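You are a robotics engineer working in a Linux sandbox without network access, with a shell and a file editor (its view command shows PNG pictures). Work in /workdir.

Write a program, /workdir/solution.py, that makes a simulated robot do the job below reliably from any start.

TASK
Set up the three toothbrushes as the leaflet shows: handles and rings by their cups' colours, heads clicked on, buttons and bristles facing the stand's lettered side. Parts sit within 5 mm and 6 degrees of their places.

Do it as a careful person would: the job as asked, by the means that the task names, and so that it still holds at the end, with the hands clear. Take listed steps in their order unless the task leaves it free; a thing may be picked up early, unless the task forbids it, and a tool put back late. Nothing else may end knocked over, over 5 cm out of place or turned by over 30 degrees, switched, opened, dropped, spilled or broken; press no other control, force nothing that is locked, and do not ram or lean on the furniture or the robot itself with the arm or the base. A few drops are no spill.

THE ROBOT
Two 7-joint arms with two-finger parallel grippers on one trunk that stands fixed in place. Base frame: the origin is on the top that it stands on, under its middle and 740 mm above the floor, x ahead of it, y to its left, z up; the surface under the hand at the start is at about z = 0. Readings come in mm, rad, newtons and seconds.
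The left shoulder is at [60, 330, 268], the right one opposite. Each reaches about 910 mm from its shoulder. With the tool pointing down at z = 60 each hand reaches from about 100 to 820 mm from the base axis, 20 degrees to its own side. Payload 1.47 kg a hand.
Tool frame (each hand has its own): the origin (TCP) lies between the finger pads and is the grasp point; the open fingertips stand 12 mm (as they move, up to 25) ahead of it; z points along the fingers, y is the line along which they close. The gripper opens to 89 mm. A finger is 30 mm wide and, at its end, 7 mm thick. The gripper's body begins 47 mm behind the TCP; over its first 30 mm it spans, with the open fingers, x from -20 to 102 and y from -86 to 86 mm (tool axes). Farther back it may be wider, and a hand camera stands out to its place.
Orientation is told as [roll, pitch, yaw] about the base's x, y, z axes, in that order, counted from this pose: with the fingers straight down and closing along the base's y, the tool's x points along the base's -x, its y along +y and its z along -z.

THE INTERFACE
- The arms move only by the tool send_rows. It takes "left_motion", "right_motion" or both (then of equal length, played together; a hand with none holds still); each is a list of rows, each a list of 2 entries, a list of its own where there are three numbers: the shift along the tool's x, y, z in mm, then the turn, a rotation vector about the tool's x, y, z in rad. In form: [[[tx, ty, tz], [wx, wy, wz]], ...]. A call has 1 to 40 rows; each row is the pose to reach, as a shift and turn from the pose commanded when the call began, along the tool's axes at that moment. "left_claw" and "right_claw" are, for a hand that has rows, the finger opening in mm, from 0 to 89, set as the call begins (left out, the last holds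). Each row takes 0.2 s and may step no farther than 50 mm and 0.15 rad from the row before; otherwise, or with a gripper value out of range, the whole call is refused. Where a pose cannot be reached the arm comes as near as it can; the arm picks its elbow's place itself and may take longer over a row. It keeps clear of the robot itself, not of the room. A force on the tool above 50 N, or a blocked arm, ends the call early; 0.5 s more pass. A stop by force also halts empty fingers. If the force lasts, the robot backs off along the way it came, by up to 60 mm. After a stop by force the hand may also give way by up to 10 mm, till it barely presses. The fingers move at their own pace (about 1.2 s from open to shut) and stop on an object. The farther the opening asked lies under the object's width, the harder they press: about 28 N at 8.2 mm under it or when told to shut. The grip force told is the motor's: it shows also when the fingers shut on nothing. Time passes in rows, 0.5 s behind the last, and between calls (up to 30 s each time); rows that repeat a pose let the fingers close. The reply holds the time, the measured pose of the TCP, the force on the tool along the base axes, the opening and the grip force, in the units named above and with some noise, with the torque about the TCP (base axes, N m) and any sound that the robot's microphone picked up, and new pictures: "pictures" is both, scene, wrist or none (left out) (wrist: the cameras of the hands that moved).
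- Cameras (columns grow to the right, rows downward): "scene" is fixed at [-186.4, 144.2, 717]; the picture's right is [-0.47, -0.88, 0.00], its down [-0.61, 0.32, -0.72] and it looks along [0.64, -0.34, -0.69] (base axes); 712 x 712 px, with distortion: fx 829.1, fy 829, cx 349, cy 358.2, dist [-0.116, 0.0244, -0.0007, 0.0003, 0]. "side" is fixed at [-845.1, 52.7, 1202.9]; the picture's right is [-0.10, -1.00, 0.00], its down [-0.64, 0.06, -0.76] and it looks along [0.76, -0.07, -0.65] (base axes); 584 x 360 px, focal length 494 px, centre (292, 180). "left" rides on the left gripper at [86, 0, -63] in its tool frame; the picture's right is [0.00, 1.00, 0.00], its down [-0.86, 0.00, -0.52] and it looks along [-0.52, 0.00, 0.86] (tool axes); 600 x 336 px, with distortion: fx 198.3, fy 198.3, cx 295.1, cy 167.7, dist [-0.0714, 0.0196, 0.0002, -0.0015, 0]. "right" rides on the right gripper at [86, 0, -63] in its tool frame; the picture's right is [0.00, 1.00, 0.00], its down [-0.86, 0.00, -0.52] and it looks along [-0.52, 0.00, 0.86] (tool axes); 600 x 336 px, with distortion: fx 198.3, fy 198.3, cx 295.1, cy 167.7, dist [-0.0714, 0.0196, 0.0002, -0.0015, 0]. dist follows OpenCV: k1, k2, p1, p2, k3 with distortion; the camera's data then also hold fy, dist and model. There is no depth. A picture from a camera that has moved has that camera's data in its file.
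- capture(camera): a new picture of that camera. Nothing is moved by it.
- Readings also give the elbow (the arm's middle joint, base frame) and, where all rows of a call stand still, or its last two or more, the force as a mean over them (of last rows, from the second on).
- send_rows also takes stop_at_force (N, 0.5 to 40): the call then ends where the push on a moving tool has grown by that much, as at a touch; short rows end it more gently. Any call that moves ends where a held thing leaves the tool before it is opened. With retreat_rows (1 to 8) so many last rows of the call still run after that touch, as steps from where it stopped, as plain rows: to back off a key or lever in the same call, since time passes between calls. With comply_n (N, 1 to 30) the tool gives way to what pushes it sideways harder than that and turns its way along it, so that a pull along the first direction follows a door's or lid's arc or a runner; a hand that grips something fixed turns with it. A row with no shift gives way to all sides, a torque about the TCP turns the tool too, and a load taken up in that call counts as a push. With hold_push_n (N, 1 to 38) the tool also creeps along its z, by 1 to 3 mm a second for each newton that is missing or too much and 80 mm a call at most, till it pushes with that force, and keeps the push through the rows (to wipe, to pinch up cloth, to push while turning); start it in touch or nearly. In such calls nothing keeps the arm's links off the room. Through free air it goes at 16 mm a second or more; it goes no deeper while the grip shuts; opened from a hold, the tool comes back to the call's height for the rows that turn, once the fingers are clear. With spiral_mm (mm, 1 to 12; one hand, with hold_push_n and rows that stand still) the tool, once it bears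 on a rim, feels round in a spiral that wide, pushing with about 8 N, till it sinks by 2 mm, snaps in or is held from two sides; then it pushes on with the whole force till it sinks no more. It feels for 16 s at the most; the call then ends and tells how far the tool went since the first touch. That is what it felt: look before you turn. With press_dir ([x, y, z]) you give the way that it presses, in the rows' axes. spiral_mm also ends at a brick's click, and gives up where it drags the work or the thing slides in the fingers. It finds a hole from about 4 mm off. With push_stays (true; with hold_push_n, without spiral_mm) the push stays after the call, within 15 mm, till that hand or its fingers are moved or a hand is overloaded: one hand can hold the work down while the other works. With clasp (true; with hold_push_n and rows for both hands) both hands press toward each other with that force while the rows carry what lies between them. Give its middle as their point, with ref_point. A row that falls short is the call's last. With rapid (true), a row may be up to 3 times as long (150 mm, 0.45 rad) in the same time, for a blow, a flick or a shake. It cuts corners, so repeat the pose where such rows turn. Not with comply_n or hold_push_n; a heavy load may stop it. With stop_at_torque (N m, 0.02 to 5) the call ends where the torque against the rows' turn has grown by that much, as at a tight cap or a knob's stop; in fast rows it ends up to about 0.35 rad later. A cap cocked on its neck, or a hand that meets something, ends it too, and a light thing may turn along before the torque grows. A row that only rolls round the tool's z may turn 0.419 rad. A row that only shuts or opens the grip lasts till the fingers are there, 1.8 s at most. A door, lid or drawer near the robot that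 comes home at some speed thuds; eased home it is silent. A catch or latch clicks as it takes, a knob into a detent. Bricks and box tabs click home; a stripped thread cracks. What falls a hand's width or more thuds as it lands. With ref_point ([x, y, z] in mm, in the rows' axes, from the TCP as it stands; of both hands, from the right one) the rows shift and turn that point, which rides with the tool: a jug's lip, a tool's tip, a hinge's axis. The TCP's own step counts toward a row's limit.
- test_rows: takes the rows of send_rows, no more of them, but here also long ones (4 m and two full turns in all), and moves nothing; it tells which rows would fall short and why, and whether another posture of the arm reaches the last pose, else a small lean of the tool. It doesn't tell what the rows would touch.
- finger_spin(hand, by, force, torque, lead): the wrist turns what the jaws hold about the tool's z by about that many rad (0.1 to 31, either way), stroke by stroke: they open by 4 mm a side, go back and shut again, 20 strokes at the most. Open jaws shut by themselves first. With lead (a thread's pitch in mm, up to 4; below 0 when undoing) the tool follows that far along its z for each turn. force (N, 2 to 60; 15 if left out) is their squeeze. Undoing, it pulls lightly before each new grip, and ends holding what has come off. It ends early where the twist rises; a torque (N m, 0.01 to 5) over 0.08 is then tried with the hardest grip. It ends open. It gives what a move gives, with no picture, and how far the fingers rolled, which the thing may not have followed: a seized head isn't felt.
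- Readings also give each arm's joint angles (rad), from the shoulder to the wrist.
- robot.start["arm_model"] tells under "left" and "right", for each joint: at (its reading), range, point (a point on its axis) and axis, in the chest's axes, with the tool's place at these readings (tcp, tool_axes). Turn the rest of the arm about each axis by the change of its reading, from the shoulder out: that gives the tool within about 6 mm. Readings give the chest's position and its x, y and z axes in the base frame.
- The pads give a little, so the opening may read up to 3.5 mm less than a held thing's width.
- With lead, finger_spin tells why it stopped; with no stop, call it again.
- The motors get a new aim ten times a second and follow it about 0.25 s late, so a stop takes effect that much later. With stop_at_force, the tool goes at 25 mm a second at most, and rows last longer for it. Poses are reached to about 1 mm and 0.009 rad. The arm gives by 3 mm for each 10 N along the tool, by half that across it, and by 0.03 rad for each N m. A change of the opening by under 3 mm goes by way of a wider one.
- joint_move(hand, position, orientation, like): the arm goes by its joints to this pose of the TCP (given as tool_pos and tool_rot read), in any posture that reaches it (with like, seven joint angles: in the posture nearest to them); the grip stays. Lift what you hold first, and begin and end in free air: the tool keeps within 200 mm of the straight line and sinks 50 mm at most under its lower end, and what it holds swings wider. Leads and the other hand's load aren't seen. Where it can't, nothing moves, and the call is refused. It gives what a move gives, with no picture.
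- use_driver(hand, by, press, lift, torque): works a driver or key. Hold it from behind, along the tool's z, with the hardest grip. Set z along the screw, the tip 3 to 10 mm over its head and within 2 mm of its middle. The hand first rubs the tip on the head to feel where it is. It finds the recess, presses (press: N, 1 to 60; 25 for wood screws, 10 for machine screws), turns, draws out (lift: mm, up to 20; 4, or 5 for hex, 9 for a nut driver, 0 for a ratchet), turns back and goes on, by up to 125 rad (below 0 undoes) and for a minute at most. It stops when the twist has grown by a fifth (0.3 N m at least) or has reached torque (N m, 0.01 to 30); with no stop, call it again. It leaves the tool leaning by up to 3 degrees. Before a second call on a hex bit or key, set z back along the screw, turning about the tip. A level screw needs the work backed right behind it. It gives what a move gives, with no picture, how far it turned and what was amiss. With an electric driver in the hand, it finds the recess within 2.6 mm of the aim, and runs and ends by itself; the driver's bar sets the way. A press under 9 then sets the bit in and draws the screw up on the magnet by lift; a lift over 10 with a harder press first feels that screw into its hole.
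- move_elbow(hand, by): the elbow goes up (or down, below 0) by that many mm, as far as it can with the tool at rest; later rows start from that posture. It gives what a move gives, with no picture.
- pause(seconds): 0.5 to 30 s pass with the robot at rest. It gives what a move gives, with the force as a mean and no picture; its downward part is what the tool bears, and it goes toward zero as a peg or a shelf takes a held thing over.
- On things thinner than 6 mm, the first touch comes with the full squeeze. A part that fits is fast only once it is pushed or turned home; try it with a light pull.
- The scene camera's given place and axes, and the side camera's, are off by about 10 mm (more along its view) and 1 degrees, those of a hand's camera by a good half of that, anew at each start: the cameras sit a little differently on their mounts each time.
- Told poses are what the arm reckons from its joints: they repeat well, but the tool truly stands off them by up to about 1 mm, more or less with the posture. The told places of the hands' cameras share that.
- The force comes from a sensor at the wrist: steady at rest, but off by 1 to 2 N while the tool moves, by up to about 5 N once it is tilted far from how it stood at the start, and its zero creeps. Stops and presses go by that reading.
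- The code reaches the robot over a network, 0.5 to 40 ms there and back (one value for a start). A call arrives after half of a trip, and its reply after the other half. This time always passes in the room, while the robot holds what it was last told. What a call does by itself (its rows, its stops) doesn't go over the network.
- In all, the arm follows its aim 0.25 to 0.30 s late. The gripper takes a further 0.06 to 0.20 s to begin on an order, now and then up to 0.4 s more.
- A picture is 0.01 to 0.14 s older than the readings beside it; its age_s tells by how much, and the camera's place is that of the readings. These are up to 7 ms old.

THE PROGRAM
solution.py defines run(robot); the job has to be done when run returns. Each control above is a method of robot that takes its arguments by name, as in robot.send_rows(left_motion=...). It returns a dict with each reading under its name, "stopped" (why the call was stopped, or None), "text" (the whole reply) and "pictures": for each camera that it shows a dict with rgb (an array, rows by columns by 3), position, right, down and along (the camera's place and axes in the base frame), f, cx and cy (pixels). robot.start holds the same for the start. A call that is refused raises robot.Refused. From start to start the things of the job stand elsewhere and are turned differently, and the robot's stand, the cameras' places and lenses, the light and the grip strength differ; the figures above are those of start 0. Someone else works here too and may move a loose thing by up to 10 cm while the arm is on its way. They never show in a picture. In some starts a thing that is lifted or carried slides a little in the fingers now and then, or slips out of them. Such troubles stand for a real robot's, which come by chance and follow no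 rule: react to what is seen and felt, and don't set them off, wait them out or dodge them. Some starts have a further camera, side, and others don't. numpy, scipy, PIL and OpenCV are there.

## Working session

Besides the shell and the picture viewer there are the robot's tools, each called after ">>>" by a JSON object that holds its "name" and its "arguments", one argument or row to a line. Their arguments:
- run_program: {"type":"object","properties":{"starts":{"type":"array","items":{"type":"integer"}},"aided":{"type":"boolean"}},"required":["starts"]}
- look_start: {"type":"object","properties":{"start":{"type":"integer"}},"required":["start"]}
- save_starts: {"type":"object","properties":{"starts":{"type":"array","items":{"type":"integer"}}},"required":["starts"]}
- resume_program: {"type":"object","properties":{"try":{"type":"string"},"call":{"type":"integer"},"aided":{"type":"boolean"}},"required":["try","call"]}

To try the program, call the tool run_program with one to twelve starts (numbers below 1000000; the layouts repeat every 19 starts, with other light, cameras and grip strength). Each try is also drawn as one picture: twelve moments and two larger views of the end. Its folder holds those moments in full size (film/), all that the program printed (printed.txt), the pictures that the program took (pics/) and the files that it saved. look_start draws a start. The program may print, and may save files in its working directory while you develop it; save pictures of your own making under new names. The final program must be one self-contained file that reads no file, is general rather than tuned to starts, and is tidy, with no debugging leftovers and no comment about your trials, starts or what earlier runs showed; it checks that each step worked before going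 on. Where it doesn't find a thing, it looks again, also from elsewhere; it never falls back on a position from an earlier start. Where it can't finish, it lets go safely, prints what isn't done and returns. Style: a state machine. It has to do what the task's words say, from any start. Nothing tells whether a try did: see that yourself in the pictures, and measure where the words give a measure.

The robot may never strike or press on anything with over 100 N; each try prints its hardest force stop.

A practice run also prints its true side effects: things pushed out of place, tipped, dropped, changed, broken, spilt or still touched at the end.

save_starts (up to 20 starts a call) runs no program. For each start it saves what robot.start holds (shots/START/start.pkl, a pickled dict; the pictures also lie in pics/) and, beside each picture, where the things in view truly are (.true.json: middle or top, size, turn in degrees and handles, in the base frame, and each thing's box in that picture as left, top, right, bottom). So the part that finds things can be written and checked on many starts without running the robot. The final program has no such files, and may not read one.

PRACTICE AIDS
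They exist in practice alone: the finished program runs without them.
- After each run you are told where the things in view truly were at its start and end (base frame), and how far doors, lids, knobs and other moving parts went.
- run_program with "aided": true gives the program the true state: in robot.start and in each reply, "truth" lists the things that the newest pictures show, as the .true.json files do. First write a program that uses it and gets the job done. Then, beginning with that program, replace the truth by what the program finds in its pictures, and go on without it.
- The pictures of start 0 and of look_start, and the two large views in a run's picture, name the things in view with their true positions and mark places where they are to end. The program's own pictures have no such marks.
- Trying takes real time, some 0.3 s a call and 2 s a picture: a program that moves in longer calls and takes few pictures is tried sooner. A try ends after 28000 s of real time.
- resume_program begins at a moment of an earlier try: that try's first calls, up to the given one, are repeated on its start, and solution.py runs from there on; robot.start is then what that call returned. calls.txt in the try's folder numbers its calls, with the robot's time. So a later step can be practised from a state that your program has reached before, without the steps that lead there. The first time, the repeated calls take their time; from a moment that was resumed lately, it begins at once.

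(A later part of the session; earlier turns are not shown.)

View /tmp/a.png

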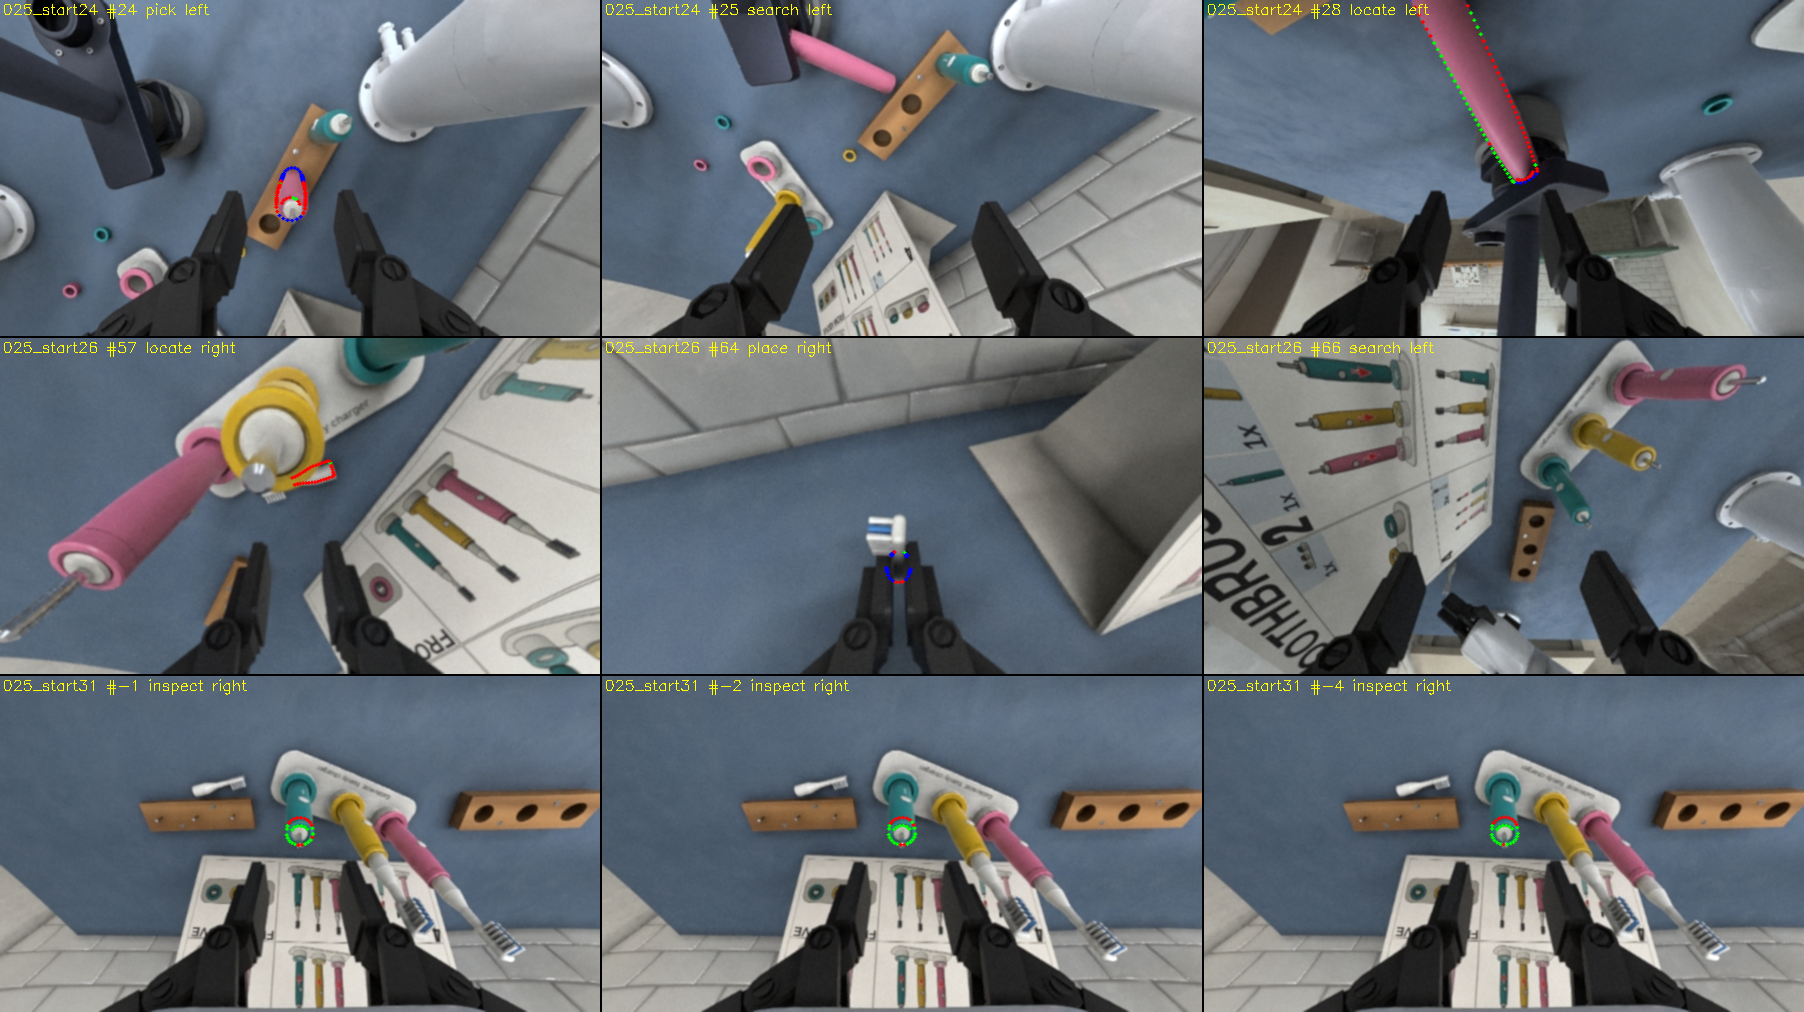

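```bash
cd /workdir && wc -l dev/p*.py && cat dev/p7_job.py
```

```text
  101 dev/p1_geometry.py
  201 dev/p2_view.py
   87 dev/p3_body.py
  264 dev/p4_arm.py
  347 dev/p5_things.py
  305 dev/p6_bench.py
  484 dev/p7_job.py
   11 dev/pics.py
 1800 total


# ----------------------------------------------------------------------------
# The job
# ----------------------------------------------------------------------------

HIGH, PARKED = 335.0, 300.0     # TCP heights for looking round and for waiting
OPEN = 89.0
HOVER = 65.0                    # from a grasp up to where the hand looks at the part
LIFT = 45.0
ABOVE_SEAT = 16.0               # from where a part enters its seat up to where the hand looks at both
FEELS = 1.4 * np.array([(0, 0, 0), (1, 0, 0), (-1, 0, 0), (0, 1, 0), (0, -1, 0)])    # offsets tried on a rim
HANDLE_SQUARE, BRUSH_SQUARE = rad(2.5), rad(4.5)     # a part that is turned farther is corrected
MOST_ADJUSTED = rad(20.0)       # a handle that is turned farther is lifted out and put in anew
EASING = rad(1.0)               # by so much more after each correction
MOST_TRIES, MOST_TROUBLES = 18, 30


class State(Enum):
    SURVEY = auto()       # map the bench and find the stand
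    CALIBRATE = auto()    # measure the hand cameras on the stand, and find the parts
    CHOOSE = auto()       # take up the next step of the leaflet
    SEARCH = auto()       # look for a part whose place isn't known
    LOCATE = auto()       # measure it from near by
    PICK = auto()
    CARRY = auto()        # take it to high above its place, and see whether it has slid
    PLACE = auto()
    INSPECT = auto()      # see whether it sits as it should
    ADJUST = auto()       # turn it square where it sits, and press a head that hasn't clicked
    RECOVER = auto()
    FINISH = auto()
    END = auto()


def first(results):
    return next((result for result in results if result), None)


class Job:
    """Sets up the toothbrushes. Each state is the method of its name, which returns the next state."""

    def __init__(self, robot):
        self.arms = [Arm(robot, "left"), Arm(robot, "right")]
        mast = Rod((-30, 0, 0), (-60, 0, 600), 55)
        cameras = [Rod(picture["position"], picture["position"] - 60 * np.array(picture["along"]), 50)
                   for name, picture in robot.start["pictures"].items() if name in ("scene", "side")]
        self.bench = Bench([arm.column() for arm in self.arms], [mast] + cameras)
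        self.views = []
        self.part = None
        self.setting_down = False     # the part is to be stood on the bench, to be taken anew
        self.unreviewed = list(self.bench.heads.values())
        self.failed_grasps = []
        self.troubles = 0

    def run(self):
        state = State.SURVEY
        while state is not State.END:
            try:
                state = getattr(self, state.name.lower())()
            except Exception as trouble:    # whatever goes wrong, the run ends in FINISH
                print(f"{state.name.lower()}{f' ({self.part.name})' if self.part else ''}: {trouble}")
                self.troubles += 1
                state = State.RECOVER if self.troubles < MOST_TROUBLES else State.FINISH

    # Getting about

    def other(self, arm):
        return self.arms[arm is self.arms[0]]

    def workers(self):
        return [arm for arm in self.arms if arm.calibrated]

    def solids(self, arm, but=(), parked=False):
        """All that the arm keeps clear of; with parked, the other arm counts as out of the way."""
        other = self.other(arm)
        return self.bench.solids(but) + other.solids(self.parking(other)[0] if parked else other.pose)

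    def travel(self, arm, goal, gap=None, then=()):
        """Moves to goal if there is a clear way."""
        way = arm.route(goal, self.solids(arm), gap or arm.gap, then)
        try:
            if way and arm.load:
                arm.follow(way, in_free_air=True)
                arm.touch(goal, 6)      # the load may have slid down
            elif way:
                arm.follow(way + stretch(way[-1], goal, 35.0), gap, in_free_air=True)
        except Bump:
            arm.missed += [goal, *then]
            raise
        return bool(way)

    def parking(self, arm):
        """Poses in which the arm can wait, those clear of the other arm's work first."""
        work = [self.other(arm).shoulder] + [thing.pose.p for thing in (self.bench.stand, self.part)
                                             if thing and thing.pose]
        lanes = [Rod(a * FLAT, b * FLAT, 0) for a, b in itertools.combinations_with_replacement(work, 2)]
        outward = np.sign(arm.shoulder[1] - self.other(arm).shoulder[1])
        poses = [arm.easy_pose(arm.shoulder * FLAT + radius * level(outward * rad(degrees)) + PARKED * UP, roll)
                 for degrees in range(-70, 131, 10) for radius in (210, 270, 330) for roll in (2, 0, -2)]
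        clear = arm.clearance(poses, self.bench.furniture(), OPEN).min(0) > 15
        poses = [arm.pose, *itertools.compress(poses, clear)]
        hands = np.array([pose(((0, 0, 0), (60, 0, 0))) for pose in poses]) * FLAT
        room = np.minimum(np.min([lane.distance(hands).min(1) for lane in lanes], 0), 340)
        ways = [norm(pose.p - arm.pose.p) + 100 * apart(pose, arm.pose)[1] for pose in poses]
        return [poses[k] for k in np.argsort(0.04 * np.array(ways) - room)]

    def park(self, arm):
        first(pose is arm.pose or self.travel(arm, pose) for pose in self.parking(arm)[:20])

    def use(self, arm):
        self.park(self.other(arm))
        self.arm = arm

    def costs(self, arm, poses, solids, gap, least=2.0):
        """How awkward each tool pose is; inf for those out of reach or too near to something."""
        strain, room = arm.strain(poses), arm.clearance(poses, solids, gap).min(0)
        costs = strain ** 2 + np.maximum(15 - room, 0) / 15 + 2 * np.sum(separations(poses, arm.missed) < 40, 0)
        return np.where((strain < 1.05) & (room > least), costs, np.inf)

    def map_room(self, rack_height):
        self.bench.map_room(self.views, rack_height)
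        for arm in self.arms:
            arm.walls = self.bench.walls[:3]

    def look_round(self, arm, place, heights):
        """Views in three directions from above the place."""
        views = []
        for roll in np.copysign(2, arm.roll) * np.array([1, 0, -1]):
            if any(self.travel(arm, arm.easy_pose((*place[:2], z), roll), OPEN) for z in heights):
                views.append(arm.look())
        return views

    def lookouts(self):
        """Views from above where the hand is, then from above other places of the bench."""
        yield self.look_round(self.arm, self.arm.pose.p, (260, 300, HIGH))
        spots = lattice((230, 460), (0, -280, 280, -560, 560), (0,))
        for spot in sorted(spots[self.bench.top.distance(spots) < -100], key=lambda p: norm(p - self.arm.pose.p)):
            self.use(min(self.workers() or self.arms, key=lambda arm: abs(norm(spot - arm.shoulder) - 480)))
            yield self.look_round(self.arm, spot, (260, 300, HIGH))

    def go_to_look(self, point, heading, gap):
        """Brings a hand above the point, its camera looking as nearly along heading as it can."""
        ways = lattice(rad(np.arange(-180, 180, 20)), rad(np.array([0, -15, 15, -30, 30])), (0, 50))
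        poses = [Pose(point + (HOVER + rise) * UP, aim(heading + off, lean)) for off, lean, rise in ways]
        options = []
        for arm in self.workers():
            costs = self.costs(arm, poses, self.solids(arm, parked=True), gap, ROOM)
            costs += ways ** 2 @ (1.0, 1.0, 1e-4) + 0.3 * (arm is not self.arm)
            options += [(costs[k], arm, poses[k]) for k in np.argsort(costs)[:12] if np.isfinite(costs[k])]
        for _, arm, pose in sorted(options, key=lambda option: option[0]):
            self.use(arm)
            if self.travel(arm, pose, gap):
                return
        if not self.part.at_seat:
            self.part.forget()
        raise Trouble("no hand can look at it")

    def glances(self):
        """A view from where the hand is, then views from a little farther back and ahead."""
        arm, here = self.arm, self.arm.command
        yield arm.look()
        for by in (-55, -100, 50):
            pose = here.shifted(by * level(heading_of(here)))
            if np.isfinite(self.costs(arm, [pose], self.solids(arm), arm.gap, ROOM)[0]) and self.travel(arm, pose):
                yield arm.look()

    def sight(self, part):
        """Measures a loose part that the hand is above; if it isn't there, looks whether it is near by."""
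        views = []
        for view in itertools.islice(self.glances(), 3):
            if self.bench.confirm(part, view):
                return True
            views.append(view)
        part.forget()
        self.bench.find(part, views)
        return False

    # Choosing grasps

    def targets(self, part):
        """The poses that the part may be brought to; what can't be stood up is first laid where there is room."""
        spins = rad(np.arange(0, 360, 20))
        if self.setting_down:
            spots = self.bench.free_spots(part)
            standing = [upright(spot + part.LET_GO * UP, spin) for spot in spots for spin in spins]
            lying = [part.resting(Pose(spot - part.height / 2 * level(spin), aim(spin, np.pi / 2)))
                     for spot in spots[:2] for spin in spins[::2]]
            return standing + lying
        seat = self.bench.seat(part)
        return [seat.spun(spin) for spin in spins] if isinstance(part, Ring) else [seat]

    def placings(self, arm, grip, targets, solids):
        """Cost and tool pose for each target that the part can be brought to when held so, the best first."""
        poses = [target @ grip.inverse() for target in targets]
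        costs = self.costs(arm, poses, solids, self.part.OPENING)
        costs += [abs(wrap(heading_of(pose) - self.bench.stand.pose.yaw - np.pi / 2)) / 10 for pose in poses]
        costs += [norm(target.p - arm.pose.p) / 1500 * self.setting_down + 2 * target.tilt for target in targets]
        return [(costs[k], poses[k]) for k in np.argsort(costs) if np.isfinite(costs[k])]

    def holds(self, part):
        """The arms and ways to hold the part with which it can be put in place, the best first."""
        ways, penalties = zip(*part.grasps())
        poses, targets, options = [part.grasp(*way) for way in ways], self.targets(part), []
        penalties = penalties + np.sum(separations(poses, self.failed_grasps) < 27, 0)
        for arm in self.workers():
            solids = self.solids(arm, [part], parked=True)
            costs = self.costs(arm, poses, solids, part.OPENING) + penalties + 0.2 * (arm is not self.arm)
            for k in np.argsort(costs)[:min(16, np.isfinite(costs).sum())]:
                for cost, _ in self.placings(arm, poses[k].inverse() @ part.pose, targets, solids)[:1]:
                    options.append((costs[k] + cost, arm, ways[k]))
        return [option[1:] for option in sorted(options, key=lambda option: option[0])]

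    def hover_over(self, part):
        """Brings a hand above the part; returns the way in which it is to hold it."""
        for arm, way in self.holds(part):
            self.use(arm)
            grasp = part.grasp(*way)
            if self.travel(arm, grasp.shifted(HOVER * UP), part.OPENING, [grasp]):
                return way
        raise Trouble("no hand can get at it")

    def grab(self, part):
        """Closes a hand on the part; false if it isn't seen where it was."""
        self.setting_down = part.lying
        way = self.hover_over(part)
        arm, expected = self.arm, part.grasp(*way)
        self.failed_grasps.append(expected)
        if not self.sight(part) or not part.measured:
            return False
        grasp = part.grasp(*way)
        shift, angle = apart(grasp, expected)
        if shift > 10 or angle > rad(12) or not self.travel(arm, grasp.shifted(HOVER * UP)):
            return False
        if arm.touch(grasp, 5) and arm.pose.p[2] > grasp.p[2] + 3:
            raise Trouble("the fingers met something on the way down")
        arm.set_gap(0)
        if abs(arm.gap - part.WIDTH) > 6:
            raise Trouble("the fingers didn't close on it")
        self.failed_grasps.pop()
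        arm.take(part)
        return True

    # Putting in place

    def check_grip(self, view):
        """Measures how the part sits in the fingers, where it may have slid."""
        arm, part = self.arm, self.part
        held = view.tool @ arm.grip
        pivot = min(held.local(view.tool.p)[2], part.height - 4)
        fits = [measure(part, held, [view], (*GRIPPED, part.TWIST), part.faced, pivot)]
        fits += [measure(part, held.shifted(-slid * UP), [view], (*SLID, part.TWIST), part.faced, pivot)
                 for slid in range(0, part.SLIDE + 1, 5)]
        pose, agrees = max(fits, key=lambda found: found[1] + 0.15 * (found is fits[0]))
        if agrees > AGREES:
            arm.grip = view.tool.inverse() @ pose
        loose = agrees < 0.3 or pose.local(view.tool.p)[2] > part.HOLD + 15
        if loose and isinstance(part, Head) and not self.setting_down:
            raise Trouble("it hangs too loosely in the fingers to be pressed on")

    def sight_both(self):
        """Measures the held part and, from here or near by, its seat."""
        views = self.glances()
        view = next(views)
        self.check_grip(view)
        if self.setting_down or any(self.bench.track_seat(self.part, view) for view in itertools.chain([view], views)):
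            return
        self.bench.handles[self.part.colour].done = False
        raise Trouble("its place isn't in sight")

    def push_home(self, goal):
        """Lowers the part, feeling round where it meets a rim, and clicks a head on; true if it went all the way."""
        arm, part = self.arm, self.part
        if self.setting_down:
            return arm.touch(goal.shifted(-35 * UP), 3, 1.5)
        for feel in FEELS @ turn(0, 0, heading_of(goal)).T:
            aim_at = goal.shifted(feel)
            if feel.any():
                arm.glide(Pose((*aim_at.p[:2], arm.pose.p[2] + 5), goal.R))
            arm.touch(aim_at.shifted(-part.SINK * UP), part.FEEL, 1.5)
            if arm.pose.p[2] < goal.p[2] + part.HOME:
                break
        else:
            return False
        return self.click(aim_at) if isinstance(part, Head) else True

    def click(self, goal):
        """Presses the held head down; true if it snaps on or bears on the handle."""
        for depth in (8, 13):
            reply = self.arm.press(goal.shifted(-depth * UP), 26)
            self.part.clicked = "snap" in reply["text"]
            if self.part.clicked or depth == 13 and self.arm.pose.p[2] > goal.p[2] - 9:
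                self.part.at_seat = True
                self.part.presses += 1
                return True
        return False

    def approach(self, rise):
        """Brings the held part above a place for it; returns the tool's pose for that place."""
        placings = self.placings(self.arm, self.arm.grip, self.targets(self.part), self.solids(self.arm))
        return first(self.travel(self.arm, pose.shifted(rise), then=[pose]) and pose for _, pose in placings[:8])

    # States

    def survey(self):
        for arm in self.arms:
            self.views += self.look_round(arm, arm.pose.p, [HIGH])
        for views in itertools.chain([[]], self.lookouts()):
            self.views += views
            self.map_room(FULL_RACK)
            if self.bench.find_stand(self.views) and self.bench.leaflet:
                break
        return State.CALIBRATE if self.bench.stand.pose else State.FINISH

    def calibrate(self):
        bench = self.bench
        arms = sorted(self.arms, key=lambda arm: abs(norm(bench.stand.pose.p - arm.shoulder) - 500))
        for arm in arms * 2:
            if arm.calibrated:
                continue
            self.use(arm)
            reach = (bench.stand.pose.p - arm.shoulder) * FLAT
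            place = arm.shoulder + unit(reach) * np.clip(norm(reach), 290, 580)
            views = self.look_round(arm, place, (140, 180, 220, 260, 300))
            if self.travel(arm, Pose((*arm.pose.p[:2], 280), arm.command.R)):
                views.append(arm.look())
            if bench.calibrate(arm, views, bool(self.workers())):
                self.views += views
                bench.stand.face_lettering([view for view in self.views if view.arm.calibrated])
            elif not self.workers():
                bench.find_stand(views)
        if not self.workers():
            raise Trouble("the views of the stand don't agree")
        self.arm = self.arm if self.arm.calibrated else self.workers()[0]
        self.views = [view for view in self.views if view.arm.calibrated]
        self.map_room(BARE_RACK)
        for part in bench.parts:
            bench.find(part, self.views, [False])
        return State.CHOOSE

    def choose(self):
        """Finds what is missing; then goes by the leaflet: all handles, all rings, all heads, a last look."""
        parts = [part for part in self.bench.parts if not part.done]
        stuck = {part.colour for part in parts if part.tries >= MOST_TRIES}
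        parts = sorted((part for part in parts if part.colour not in stuck), key=lambda part: bool(part.pose))
        if parts:
            self.part = parts[0]
            self.part.tries += 1
            return State.INSPECT if self.part.at_seat else State.LOCATE if self.part.pose else State.SEARCH
        self.unreviewed = [head for head in self.unreviewed if head.colour not in stuck]
        if self.unreviewed:
            self.part = self.unreviewed.pop()
            return State.INSPECT
        return State.FINISH

    def search(self):
        for views in self.lookouts():
            if self.bench.find(self.part, views):
                return State.CHOOSE
        self.part.tries += MOST_TRIES // 3
        self.part.at_seat, self.part.decoys = self.bench.handles[self.part.colour].done, []
        raise Trouble("not found")

    def locate(self):
        part = self.part
        for side in rad(np.array([0, 120, 240, 60, 180])):
            if part.measured:
                return State.PICK
            ahead = bearing(part.pose.axis) if part.lying else part.pose.yaw
            point = part.middle(part.pose) + 20 * UP if part.lying else part.grasp(0, 0, part.HOLD).p
            self.go_to_look(point, ahead + np.pi / 2 + side, part.OPENING)
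            if not self.sight(part):
                return State.CHOOSE
        raise Trouble("it can't be measured")

    def pick(self):
        if not self.grab(self.part):
            return State.CHOOSE
        self.part.presses = 0
        self.arm.glide(self.arm.command.shifted(LIFT * UP), 12)
        return State.CARRY if self.part.SLIDE and not self.setting_down else State.PLACE

    def carry(self):
        if self.approach((ABOVE_SEAT + self.part.ENTRY + self.part.SLIDE) * UP):
            self.check_grip(self.arm.look())
        return State.PLACE

    def place(self):
        arm, part = self.arm, self.part
        rise = (ABOVE_SEAT + (0 if self.setting_down else part.ENTRY)) * UP
        for _ in range(4):
            goal = self.approach(rise)
            if not goal:
                raise Trouble("there is no way to its place")
            expected = goal @ arm.grip
            self.sight_both()
            target = min(self.targets(part), key=lambda target: np.dot(apart(target, expected), (1, 100)))
            shift, angle = apart(target @ arm.grip.inverse(), goal)
            goal = target @ arm.grip.inverse()
            if shift > 20 or angle > rad(10) or not self.travel(arm, goal.shifted(rise)):
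                continue
            if self.push_home(goal):
                arm.release(target.shifted(-part.LET_GO * UP) if self.setting_down and target.tilt < 1 else target)
                part.at_seat = not self.setting_down
                part.faced &= part.at_seat
                arm.glide(arm.command.shifted(HOVER * UP), 15)
                return State.INSPECT if part.at_seat else State.CHOOSE
            arm.glide(goal.shifted(rise), 8)
        raise Trouble("it doesn't go into its place")

    def inspect(self):
        part, bench = self.part, self.bench
        part.done, handle = False, bench.handles[part.colour]
        point = bench.seat(part)((0, 0, max(part.HOLD, 26)))
        self.go_to_look(point, bench.stand.pose.yaw + np.pi / 2, part.OPENING)
        view = next(filter(bench.track_stand, self.glances()), None)
        if not view:
            raise Trouble("the stand isn't in sight")
        part.at_seat = bench.check_seat(part, view)
        if not part.at_seat:
            return State.CHOOSE
        askew = max(abs(bench.askew(part)), abs(bench.askew(handle))) - EASING * min(part.corrections, 3)
        if isinstance(part, Ring):
            handle.done &= askew < BRUSH_SQUARE
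        elif part is handle and (not part.faced or askew > MOST_ADJUSTED):
            part.at_seat = False
        elif askew > HANDLE_SQUARE if part is handle else askew > BRUSH_SQUARE or not part.clicked:
            return State.ADJUST
        part.done = part.at_seat
        return State.CHOOSE

    def adjust(self):
        part, bench = self.part, self.bench
        lag = wrap(bench.handles[part.colour].pose.yaw - part.pose.yaw) * part.clicked    # these two turn as one
        part.corrections += 1
        if self.grab(part):
            arm = self.arm
            held = arm.pose @ arm.grip
            target = held.spun(wrap(bench.stand.pose.yaw - held.yaw) - lag / 2)
            arm.glide(target @ arm.grip.inverse(), 5)
            if isinstance(part, Head) and not part.clicked:
                self.click(Pose(target.p * FLAT + part.SEAT * UP, target.R) @ arm.grip.inverse())
            arm.release(target)
            arm.glide(arm.command.shifted(HOVER * UP), 15)
        return State.CHOOSE

    def recover(self):
        arm, part = self.arm, self.part
        arm.call("pause", seconds=3)
        if isinstance(part, Head) and not part.presses:
            self.bench.rings[part.colour].done = False
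        if arm.holding and part.at_seat:
            arm.release(self.bench.seat(part))
            part.at_seat = True
        if arm.holding:
            self.setting_down = True
            return State.PLACE
        if arm.load:
            arm.lose()
            part.at_seat = norm((arm.pose(arm.grip.p) - self.bench.seat(part).p) * FLAT) < 25
        if arm.gap < OPEN / 2:
            arm.set_gap(part.OPENING if part else OPEN)
        self.travel(arm, Pose((*arm.pose.p[:2], min(arm.pose.p[2] + HOVER, PARKED)), arm.command.R))
        if not self.bench.stand.pose:
            return State.SURVEY
        return State.CHOOSE if part else State.CALIBRATE

    def finish(self):
        arm = self.arm
        try:
            if arm.holding:
                arm.touch(Pose(arm.pose.p * FLAT, arm.command.R), 4)
                arm.release(arm.pose @ arm.grip)
                arm.glide(arm.command.shifted(HOVER * UP), 15)
            self.park(arm)
        except Exception as trouble:
            print(f"finish: {trouble}")
        missing = [part.name for part in self.bench.parts if not part.done]
        print(f"Not done: {', '.join(missing)}." if missing else "The three toothbrushes are set up.")
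        return State.END


def run(robot):
    Job(robot).run()
```

```bash
cd /workdir && cat dev/p6_bench.py
```

```text
# ----------------------------------------------------------------------------
# What is known about the bench
# ----------------------------------------------------------------------------

CELL = 6.0
FLOOR = lattice(np.arange(-300, 1200, CELL), np.arange(-1080, 1080, CELL), (0,)).reshape(250, 360, 3)
SHELF_DEPTH, SHELF_FOOT = 190.0, 510.0
BARE_RACK, FULL_RACK = 24.0, 190.0
# How far a pose may be off in x, y, z and about them: on a known support, anywhere, and in the fingers.
FLAT_ON_BENCH = (8, 8, 0.01, 1e-4, 1e-4, 0.03)
STANDING = (10, 10, 0.3, 0.012, 0.012, 0.2)
RESTING = (8, 0.7, 8, 0.04, 0.15, 1e-4)
PROPPED = (12, 12, 12, 0.2, 0.2, 1e-4)
IN_CUP = (0.7, 0.7, 0.3, 0.02, 0.02, 0.1)
ON_SHAFT = (1, 1, 2, 0.01, 0.01, 0.1)
GRIPPED = (1, 1, 0.7, 0.02, 0.02)
SLID = (1, 1, 3, 0.02, 0.02)
AGREES, FOUND, IN_PLACE = 0.6, 0.55, 0.45


def floor_map(views, paint):
    """For each cell of FLOOR: 1 if a view shows this paint there, -1 if they show others, 0 if unseen."""
    result = np.zeros(FLOOR.shape[:2], np.float32)
    for view in views:
        pixels = view.project(FLOOR)
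        shown = (sample(view.open_area(), pixels) > 0.9) & (unit(FLOOR - view.camera.p)[..., 2] < -0.4)
        result[shown & (result == 0)] = -1
        result[shown & (sample(view.paint(paint), pixels) > 0.5)] = 1
    return result


def patches(mask, width, least):
    """The cells of each connected patch that is so many cells wide and of at least this area."""
    count, labels = cv2.connectedComponents(cv2.morphologyEx(np.uint8(mask), cv2.MORPH_OPEN, np.ones((width, width))))
    cells = [FLOOR[labels == label] for label in range(1, count)]
    return [patch for patch in cells if len(patch) * CELL ** 2 >= least]


def measure(part, guess, views, spread, faced, pivot=0.0, reaches=NEAR_EDGES):
    """The part's pose fitted to the views, and how well they agree."""
    x = fit(lambda x, view: part.outline(guess.nudged(x, pivot), view.camera.p, faced), views, spread, reaches)
    pose = guess.nudged(x, pivot)
    return pose, np.mean([agreement(view, part.outline(pose, view.camera.p, faced)) for view in views])


def measure_loose(part, guess, views):
    """As measure, for a part that stands, or else lies either way round, on the bench or propped on something."""
    if guess.tilt < rad(40):
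        return measure(part, guess, views, STANDING, False)
    fits, pivot = [], part.height / 2
    for way in (guess, part.reversed(guess)):
        fits += [(measure(part, part.resting(way), views, RESTING, False, pivot), 0.12),
                 (measure(part, way, views, PROPPED, False, pivot, (14, 9, *NEAR_EDGES)), 0.0)]
    return max(fits, key=lambda found: found[0][1] + found[1] + part.alike(found[0][0], views))[0]


class Bench:
    def __init__(self, columns, fixtures):
        self.columns, self.fixtures = columns, fixtures
        self.stand, self.leaflet, self.top = Stand(), None, None
        self.walls, self.racks = [], []
        self.handles = {colour: Handle(colour) for colour in COLOURS}
        self.rings = {colour: Ring(colour) for colour in COLOURS}
        self.heads = {colour: Head(colour) for colour in COLOURS}
        self.parts = [*self.handles.values(), *self.rings.values(), *self.heads.values()]

    def furniture(self):
        return self.walls + self.fixtures + ([self.leaflet.solid()] if self.leaflet else [])

    def solids(self, but=()):
        solids = [Block([UP], [-4])] + self.furniture() + self.racks
        if self.stand.pose and self.stand not in but:
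            solids += self.stand.solids()
        return solids + [part for part in self.parts if part.pose and part not in but]

    def open_places(self, eye, known=()):
        """A test for places that can hold a part and aren't hidden from the eye by the leaflet or known things."""
        screens = [self.leaflet.solid(), *known] if self.leaflet else known

        def allowed(places):
            free = self.top.distance(places) < -10
            for solid in self.columns + self.fixtures:
                free &= solid.distance(places) > 8
            sight = (eye - places) / np.maximum(eye[2] - places[:, 2:], 1)
            for screen, rise in itertools.product(screens, (0, 10, 20, *range(30, 270, 12))):
                free[free] = screen.distance(places[free] + rise * sight[free]) > 2
            return free

        return allowed

    def free_spots(self, part):
        """Places on the bench with room all round, near to both arms."""
        spots = lattice(np.arange(150, 650, 25), np.arange(-450, 451, 25), (4,))
        room = np.min([-self.top.distance(spots)] + [column.distance(spots) - 90 for column in self.columns]
                      + [solid.distance(spots) for solid in self.solids([part])[1:]], 0)
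        scores = np.minimum(room, 120) - norm(spots - (330, 0, 0)) / 8
        return spots[best_apart(scores + 100, spots, 0, 90, 4)] * FLAT

    def map_room(self, views, rack_height):
        """Finds the bench's top, the walls round it, and the racks and the leaflet on it."""
        top = floor_map(views, "bench")
        cells = np.concatenate(patches(top > 0, 13, 20000) + [np.zeros((1, 3))])
        yaw = min(rad(np.arange(-80, 80, 0.5)), key=lambda yaw: np.ptp(cells @ level(yaw)))
        frame = upright((0, 0, 0), yaw)
        low, high = frame.local(cells).min(0), frame.local(cells).max(0)
        self.top = block(frame, low - 1e3 * UP, high + 1e3 * UP)
        # A wall with a shelf on brackets runs behind the bench, and there may be a wall past either end.
        back, left, _ = frame.R.T
        shoulders = [column.a @ left for column in self.columns]
        self.walls = [Block([-back], [10 - high[0]]),
                      Block([-left], [-max(high[1] + 40, max(shoulders) + 250)]),
                      Block([left], [min(low[1] - 40, min(shoulders) - 250)]),
                      Block([-back, -unit(back + UP)], [SHELF_DEPTH - high[0], -(high[0] + SHELF_FOOT) / 2 ** 0.5])]
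        wood = cv2.morphologyEx(np.uint8((floor_map(views, "wood") > 0) & (top <= 0)), cv2.MORPH_CLOSE, np.ones((3, 3)))
        self.racks = []
        for patch in patches(wood, 3, 3500):
            middle, size, degrees = cv2.minAreaRect(np.float32(patch[:, :2]))
            if self.top.distance(np.array([*middle, 0])) < -60:
                half = np.array(size) / 2
                self.racks.append(block(upright((*middle, 0), rad(degrees)), (*-half, 0), (*half, rack_height)))
        self.find_leaflet(top, views, yaw - np.pi / 2)

    def find_leaflet(self, top, views, square):
        """The leaflet's foot is a straight edge of its width, with bench before it and at both ends."""
        offsets = lattice(np.arange(-45, 46), np.arange(-45, 46), (0,)).reshape(91, 91, 3) * CELL
        inside = self.top.distance(FLOOR) < -100
        best = 0.45, None
        for yaw in square + rad(np.arange(-45, 46, 3)):
            x, y, _ = np.moveaxis(upright((0, 0, 0), yaw).local(offsets), -1, 0)
            under = (np.abs(x) < Leaflet.HALF - 10) & (y > 3) & (y < 60)
            before = (np.abs(x) < Leaflet.HALF) & (y < -3) & (y > -30)
            beside = (np.abs(np.abs(x) - Leaflet.HALF - 25) < 18) & (y > -10) & (y < 40)
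            pattern = 0.3 * before / before.sum() + 0.3 * beside / beside.sum() - 0.4 * under / under.sum()
            scores = inside * cv2.filter2D(top, -1, np.float32(pattern), borderType=cv2.BORDER_CONSTANT)
            if scores.max() > best[0]:
                best = scores.max(), upright(FLOOR.reshape(-1, 3)[np.argmax(scores)], yaw)
        if best[1]:
            self.leaflet = Leaflet(best[1])
            x = fit(lambda x, _: self.leaflet.outline(best[1].nudged(x)), views, FLAT_ON_BENCH)
            self.leaflet.pose = best[1].nudged(x)

    def find_stand(self, views):
        score, pose, order = max((self.stand.search(view, self.open_places(view.camera.p)) for view in views),
                                 key=lambda found: found[0], default=(0, None, None))
        if score > 0.4:
            self.stand.order = order
            self.move_stand(pose)
        return score > 0.4

    def move_stand(self, pose):
        for part in self.parts:
            if part.at_seat and part.pose:
                part.pose = pose @ self.stand.pose.inverse() @ part.pose
        self.stand.pose = pose

    def track_stand(self, view):
        """Measures the stand anew, searching for it if it has been moved."""
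        filled, before = [colour for colour in COLOURS if self.handles[colour].at_seat], self.stand.pose
        for _ in range(2):
            guess, eye = self.stand.pose, view.camera.p
            pose = guess.nudged(fit(lambda x, _: self.stand.outline(guess.nudged(x), eye, filled), [view], FLAT_ON_BENCH))
            if agreement(view, self.stand.outline(pose, eye, filled)) > AGREES:
                self.move_stand(upright(pose.p * FLAT, pose.yaw))
                return True
            if not self.find_stand([view]):
                break
        self.move_stand(before)
        return False

    def calibrate(self, arm, views, stand_known):
        """Finds how the hand camera truly sits from views of the stand's rims from several sides."""
        arm.mount = Pose()
        seen = [(view, *self.stand.search(view, self.open_places(view.camera.p))[:2]) for view in views]
        seen = [(view, pose) for view, score, pose in seen if score > 0.65]
        if len(seen) < (2 if stand_known else 3):
            return False
        views = [view for view, _ in seen]
        # A first guess at the stand's place and the camera's shift, from where each view puts the stand.
        terms = [np.hstack([np.eye(2), -view.camera.R[:2]]) for view in views] + [np.eye(2, 5) * 10 * stand_known]
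        places = [pose.p[:2] for _, pose in seen] + [self.stand.pose.p[:2] * 10 * stand_known]
        rough = np.linalg.lstsq(np.vstack(terms), np.concatenate(places), rcond=0.01 if stand_known else 0.05)[0]
        yaw, play = bearing(sum(pose.R[:, 0] for _, pose in seen)), 0.3 if stand_known else 10

        def stand_pose(x):
            arm.mount = Pose(rough[2:]).nudged(x)
            return upright((*rough[:2] + x[6:8], 0), yaw + x[8])

        x = fit(lambda x, view: self.stand.outline(stand_pose(x), view.camera.p), views,
                (8, 8, 8, 0.01, 0.01, 0.01, play, play, 0.05), (8, 6, 4, 3, 2))
        pose = stand_pose(x)
        arm.calibrated = all(agreement(view, self.stand.outline(pose, view.camera.p)) > 0.75 for view in views)
        if arm.calibrated:
            self.move_stand(pose)
        return arm.calibrated

    def support(self, part, p):
        """The height at which the part's foot rests at this place."""
        low = p * FLAT + 4 * UP
        if self.stand.pose and self.stand.solids()[0].distance(low) < 0:
            return Handle.SEAT
        return part.RACKED if any(rack.distance(low) < 0 for rack in self.racks) else 0.0

    def candidates(self, part, view, lying):
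        """Poses of the part that the picture suggests, but for those that something known explains."""
        others = [other for other in self.parts if other.pose and other is not part]
        allowed = self.open_places(view.camera.p, others + self.stand.solids()[part.paint != "white":])
        if lying:
            poses = part.guesses(view, allowed, None)
        else:
            poses = [pose for foot in {0.0, Handle.SEAT, part.RACKED} for pose in part.guesses(view, allowed, foot)
                     if abs(self.support(part, pose.p) - foot) < 1]
        return [pose for pose in poses if all(norm(part.middle(pose) - p) > 15 for p in part.decoys)]

    def find(self, part, views, postures=(False, True)):
        """Sets the part's pose to the standing or lying candidate that the views together bear out best."""
        found = []
        for lying in postures:
            poses = [pose for view in views for pose in self.candidates(part, view, lying)]
            if not poses:
                continue
            p, R = stacked(poses)
            scores = np.array([part.likeness(view, p, R[..., 2]) for view in views])
            support = np.nansum(np.clip(scores, 0, 1) ** 2, 0) / (np.isfinite(scores).sum(0) + 0.5)
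            for k in best_apart(support, p + R[..., 2] * part.height / 2, 0.15, 20, 3):
                guess = poses[k] if lying else upright(p[k], bearing(self.top.normals[0]) - np.pi / 2)
                clearest = [views[j] for j in np.argsort(-scores[:, k])[:3] if scores[j, k] > 0.3]
                pose, agrees = measure_loose(part, guess, clearest)
                if agrees > FOUND and self.vacant(part, pose):
                    found.append((agrees + part.alike(pose, views) - 0.1 * lying, pose))
        if found:
            part.pose, part.faced, part.views = max(found, key=lambda option: option[0])[1], False, []
        return bool(found)

    def vacant(self, part, pose):
        """Whether no other part is known to be there."""
        return all(other.distance(part.middle(pose)) > 0 for other in self.parts if other.pose and other is not part)

    def confirm(self, part, view):
        """Measures a loose part in a near view; false if the view doesn't show it where it was."""
        views = part.views[-2:] * int(part.lying) + [view]
        pose, _ = measure_loose(part, part.pose, views)
        if part.alike(part.pose, [view]) > max(part.alike(pose, [view]) + 0.1, 0.9):    # a sheen led the fit astray
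            pose = part.pose
        agrees, alike = agreement(view, part.outline(pose, view.camera.p, False)), part.alike(pose, [view])
        if not (agrees > 0.85 or alike > 0.9 or agrees > AGREES and alike > 0.35) or not self.vacant(part, pose):
            return False
        part.faced &= norm(pose.p - part.pose.p) < 8
        part.pose, part.views = pose, views
        if not part.lying:
            self.face(part, view, STANDING)
        return True

    @staticmethod
    def face(part, view, spread):
        """Measures which way an upright part faces, if its front shows."""
        guess = part.turned_to_mark(part.pose, view) if part.MARK is not None else None
        if guess:
            pose, _ = measure(part, guess, [view], spread, True)
            if agreement(view, part.front(pose, view.camera.p)) > AGREES:
                part.pose, part.faced = pose, True

    def seat(self, part):
        """The pose that the part has in the finished toothbrush."""
        cup = self.stand.cup(part.colour)
        if isinstance(part, Handle):
            return cup.shifted(Handle.SEAT * UP)
        return upright(self.handles[part.colour].pose((0, 0, part.SEAT - Handle.SEAT)), cup.yaw)

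    def askew(self, part):
        return wrap(part.pose.yaw - self.stand.pose.yaw)

    def track_seat(self, part, view):
        """Measures the stand, and the handle that a ring or a head goes on."""
        if not self.track_stand(view):
            return False
        handle = self.handles[part.colour]
        if part is not handle:
            pose, agrees = measure(handle, handle.pose, [view], IN_CUP, True)
            if agrees < IN_PLACE:
                return False
            handle.pose = pose
        return True

    def check_seat(self, part, view):
        """Whether the part sits in its place. Its pose is measured if it is at or near there, else forgotten."""
        handle, seat = self.handles[part.colour], self.seat(part)
        if part is not handle:
            self.track_seat(part, view)
        if isinstance(part, Ring):
            # The handle's crown is its bare shoulder, or the ring on that, or the ring perched on the neck.
            crown = np.argmax([agreement(view, Ring.top(part.paint, seat.shifted(z * UP), view.camera.p))
                               for z in (-8, 0, 8)])
            part.pose, handle.ringed = (None, seat, seat.shifted(8 * UP))[crown], crown == 1
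            return handle.ringed
        spread = IN_CUP if part is handle else ON_SHAFT
        part.pose, agrees = measure(part, seat, [view], spread, False)
        if agrees < IN_PLACE:
            part.pose = None
            return False
        part.faced = False
        self.face(part, view, spread)
        part.clicked |= part.presses > 1 and part.pose.p[2] < seat.p[2] + 2.5
        return part is handle or part.presses > 0
```

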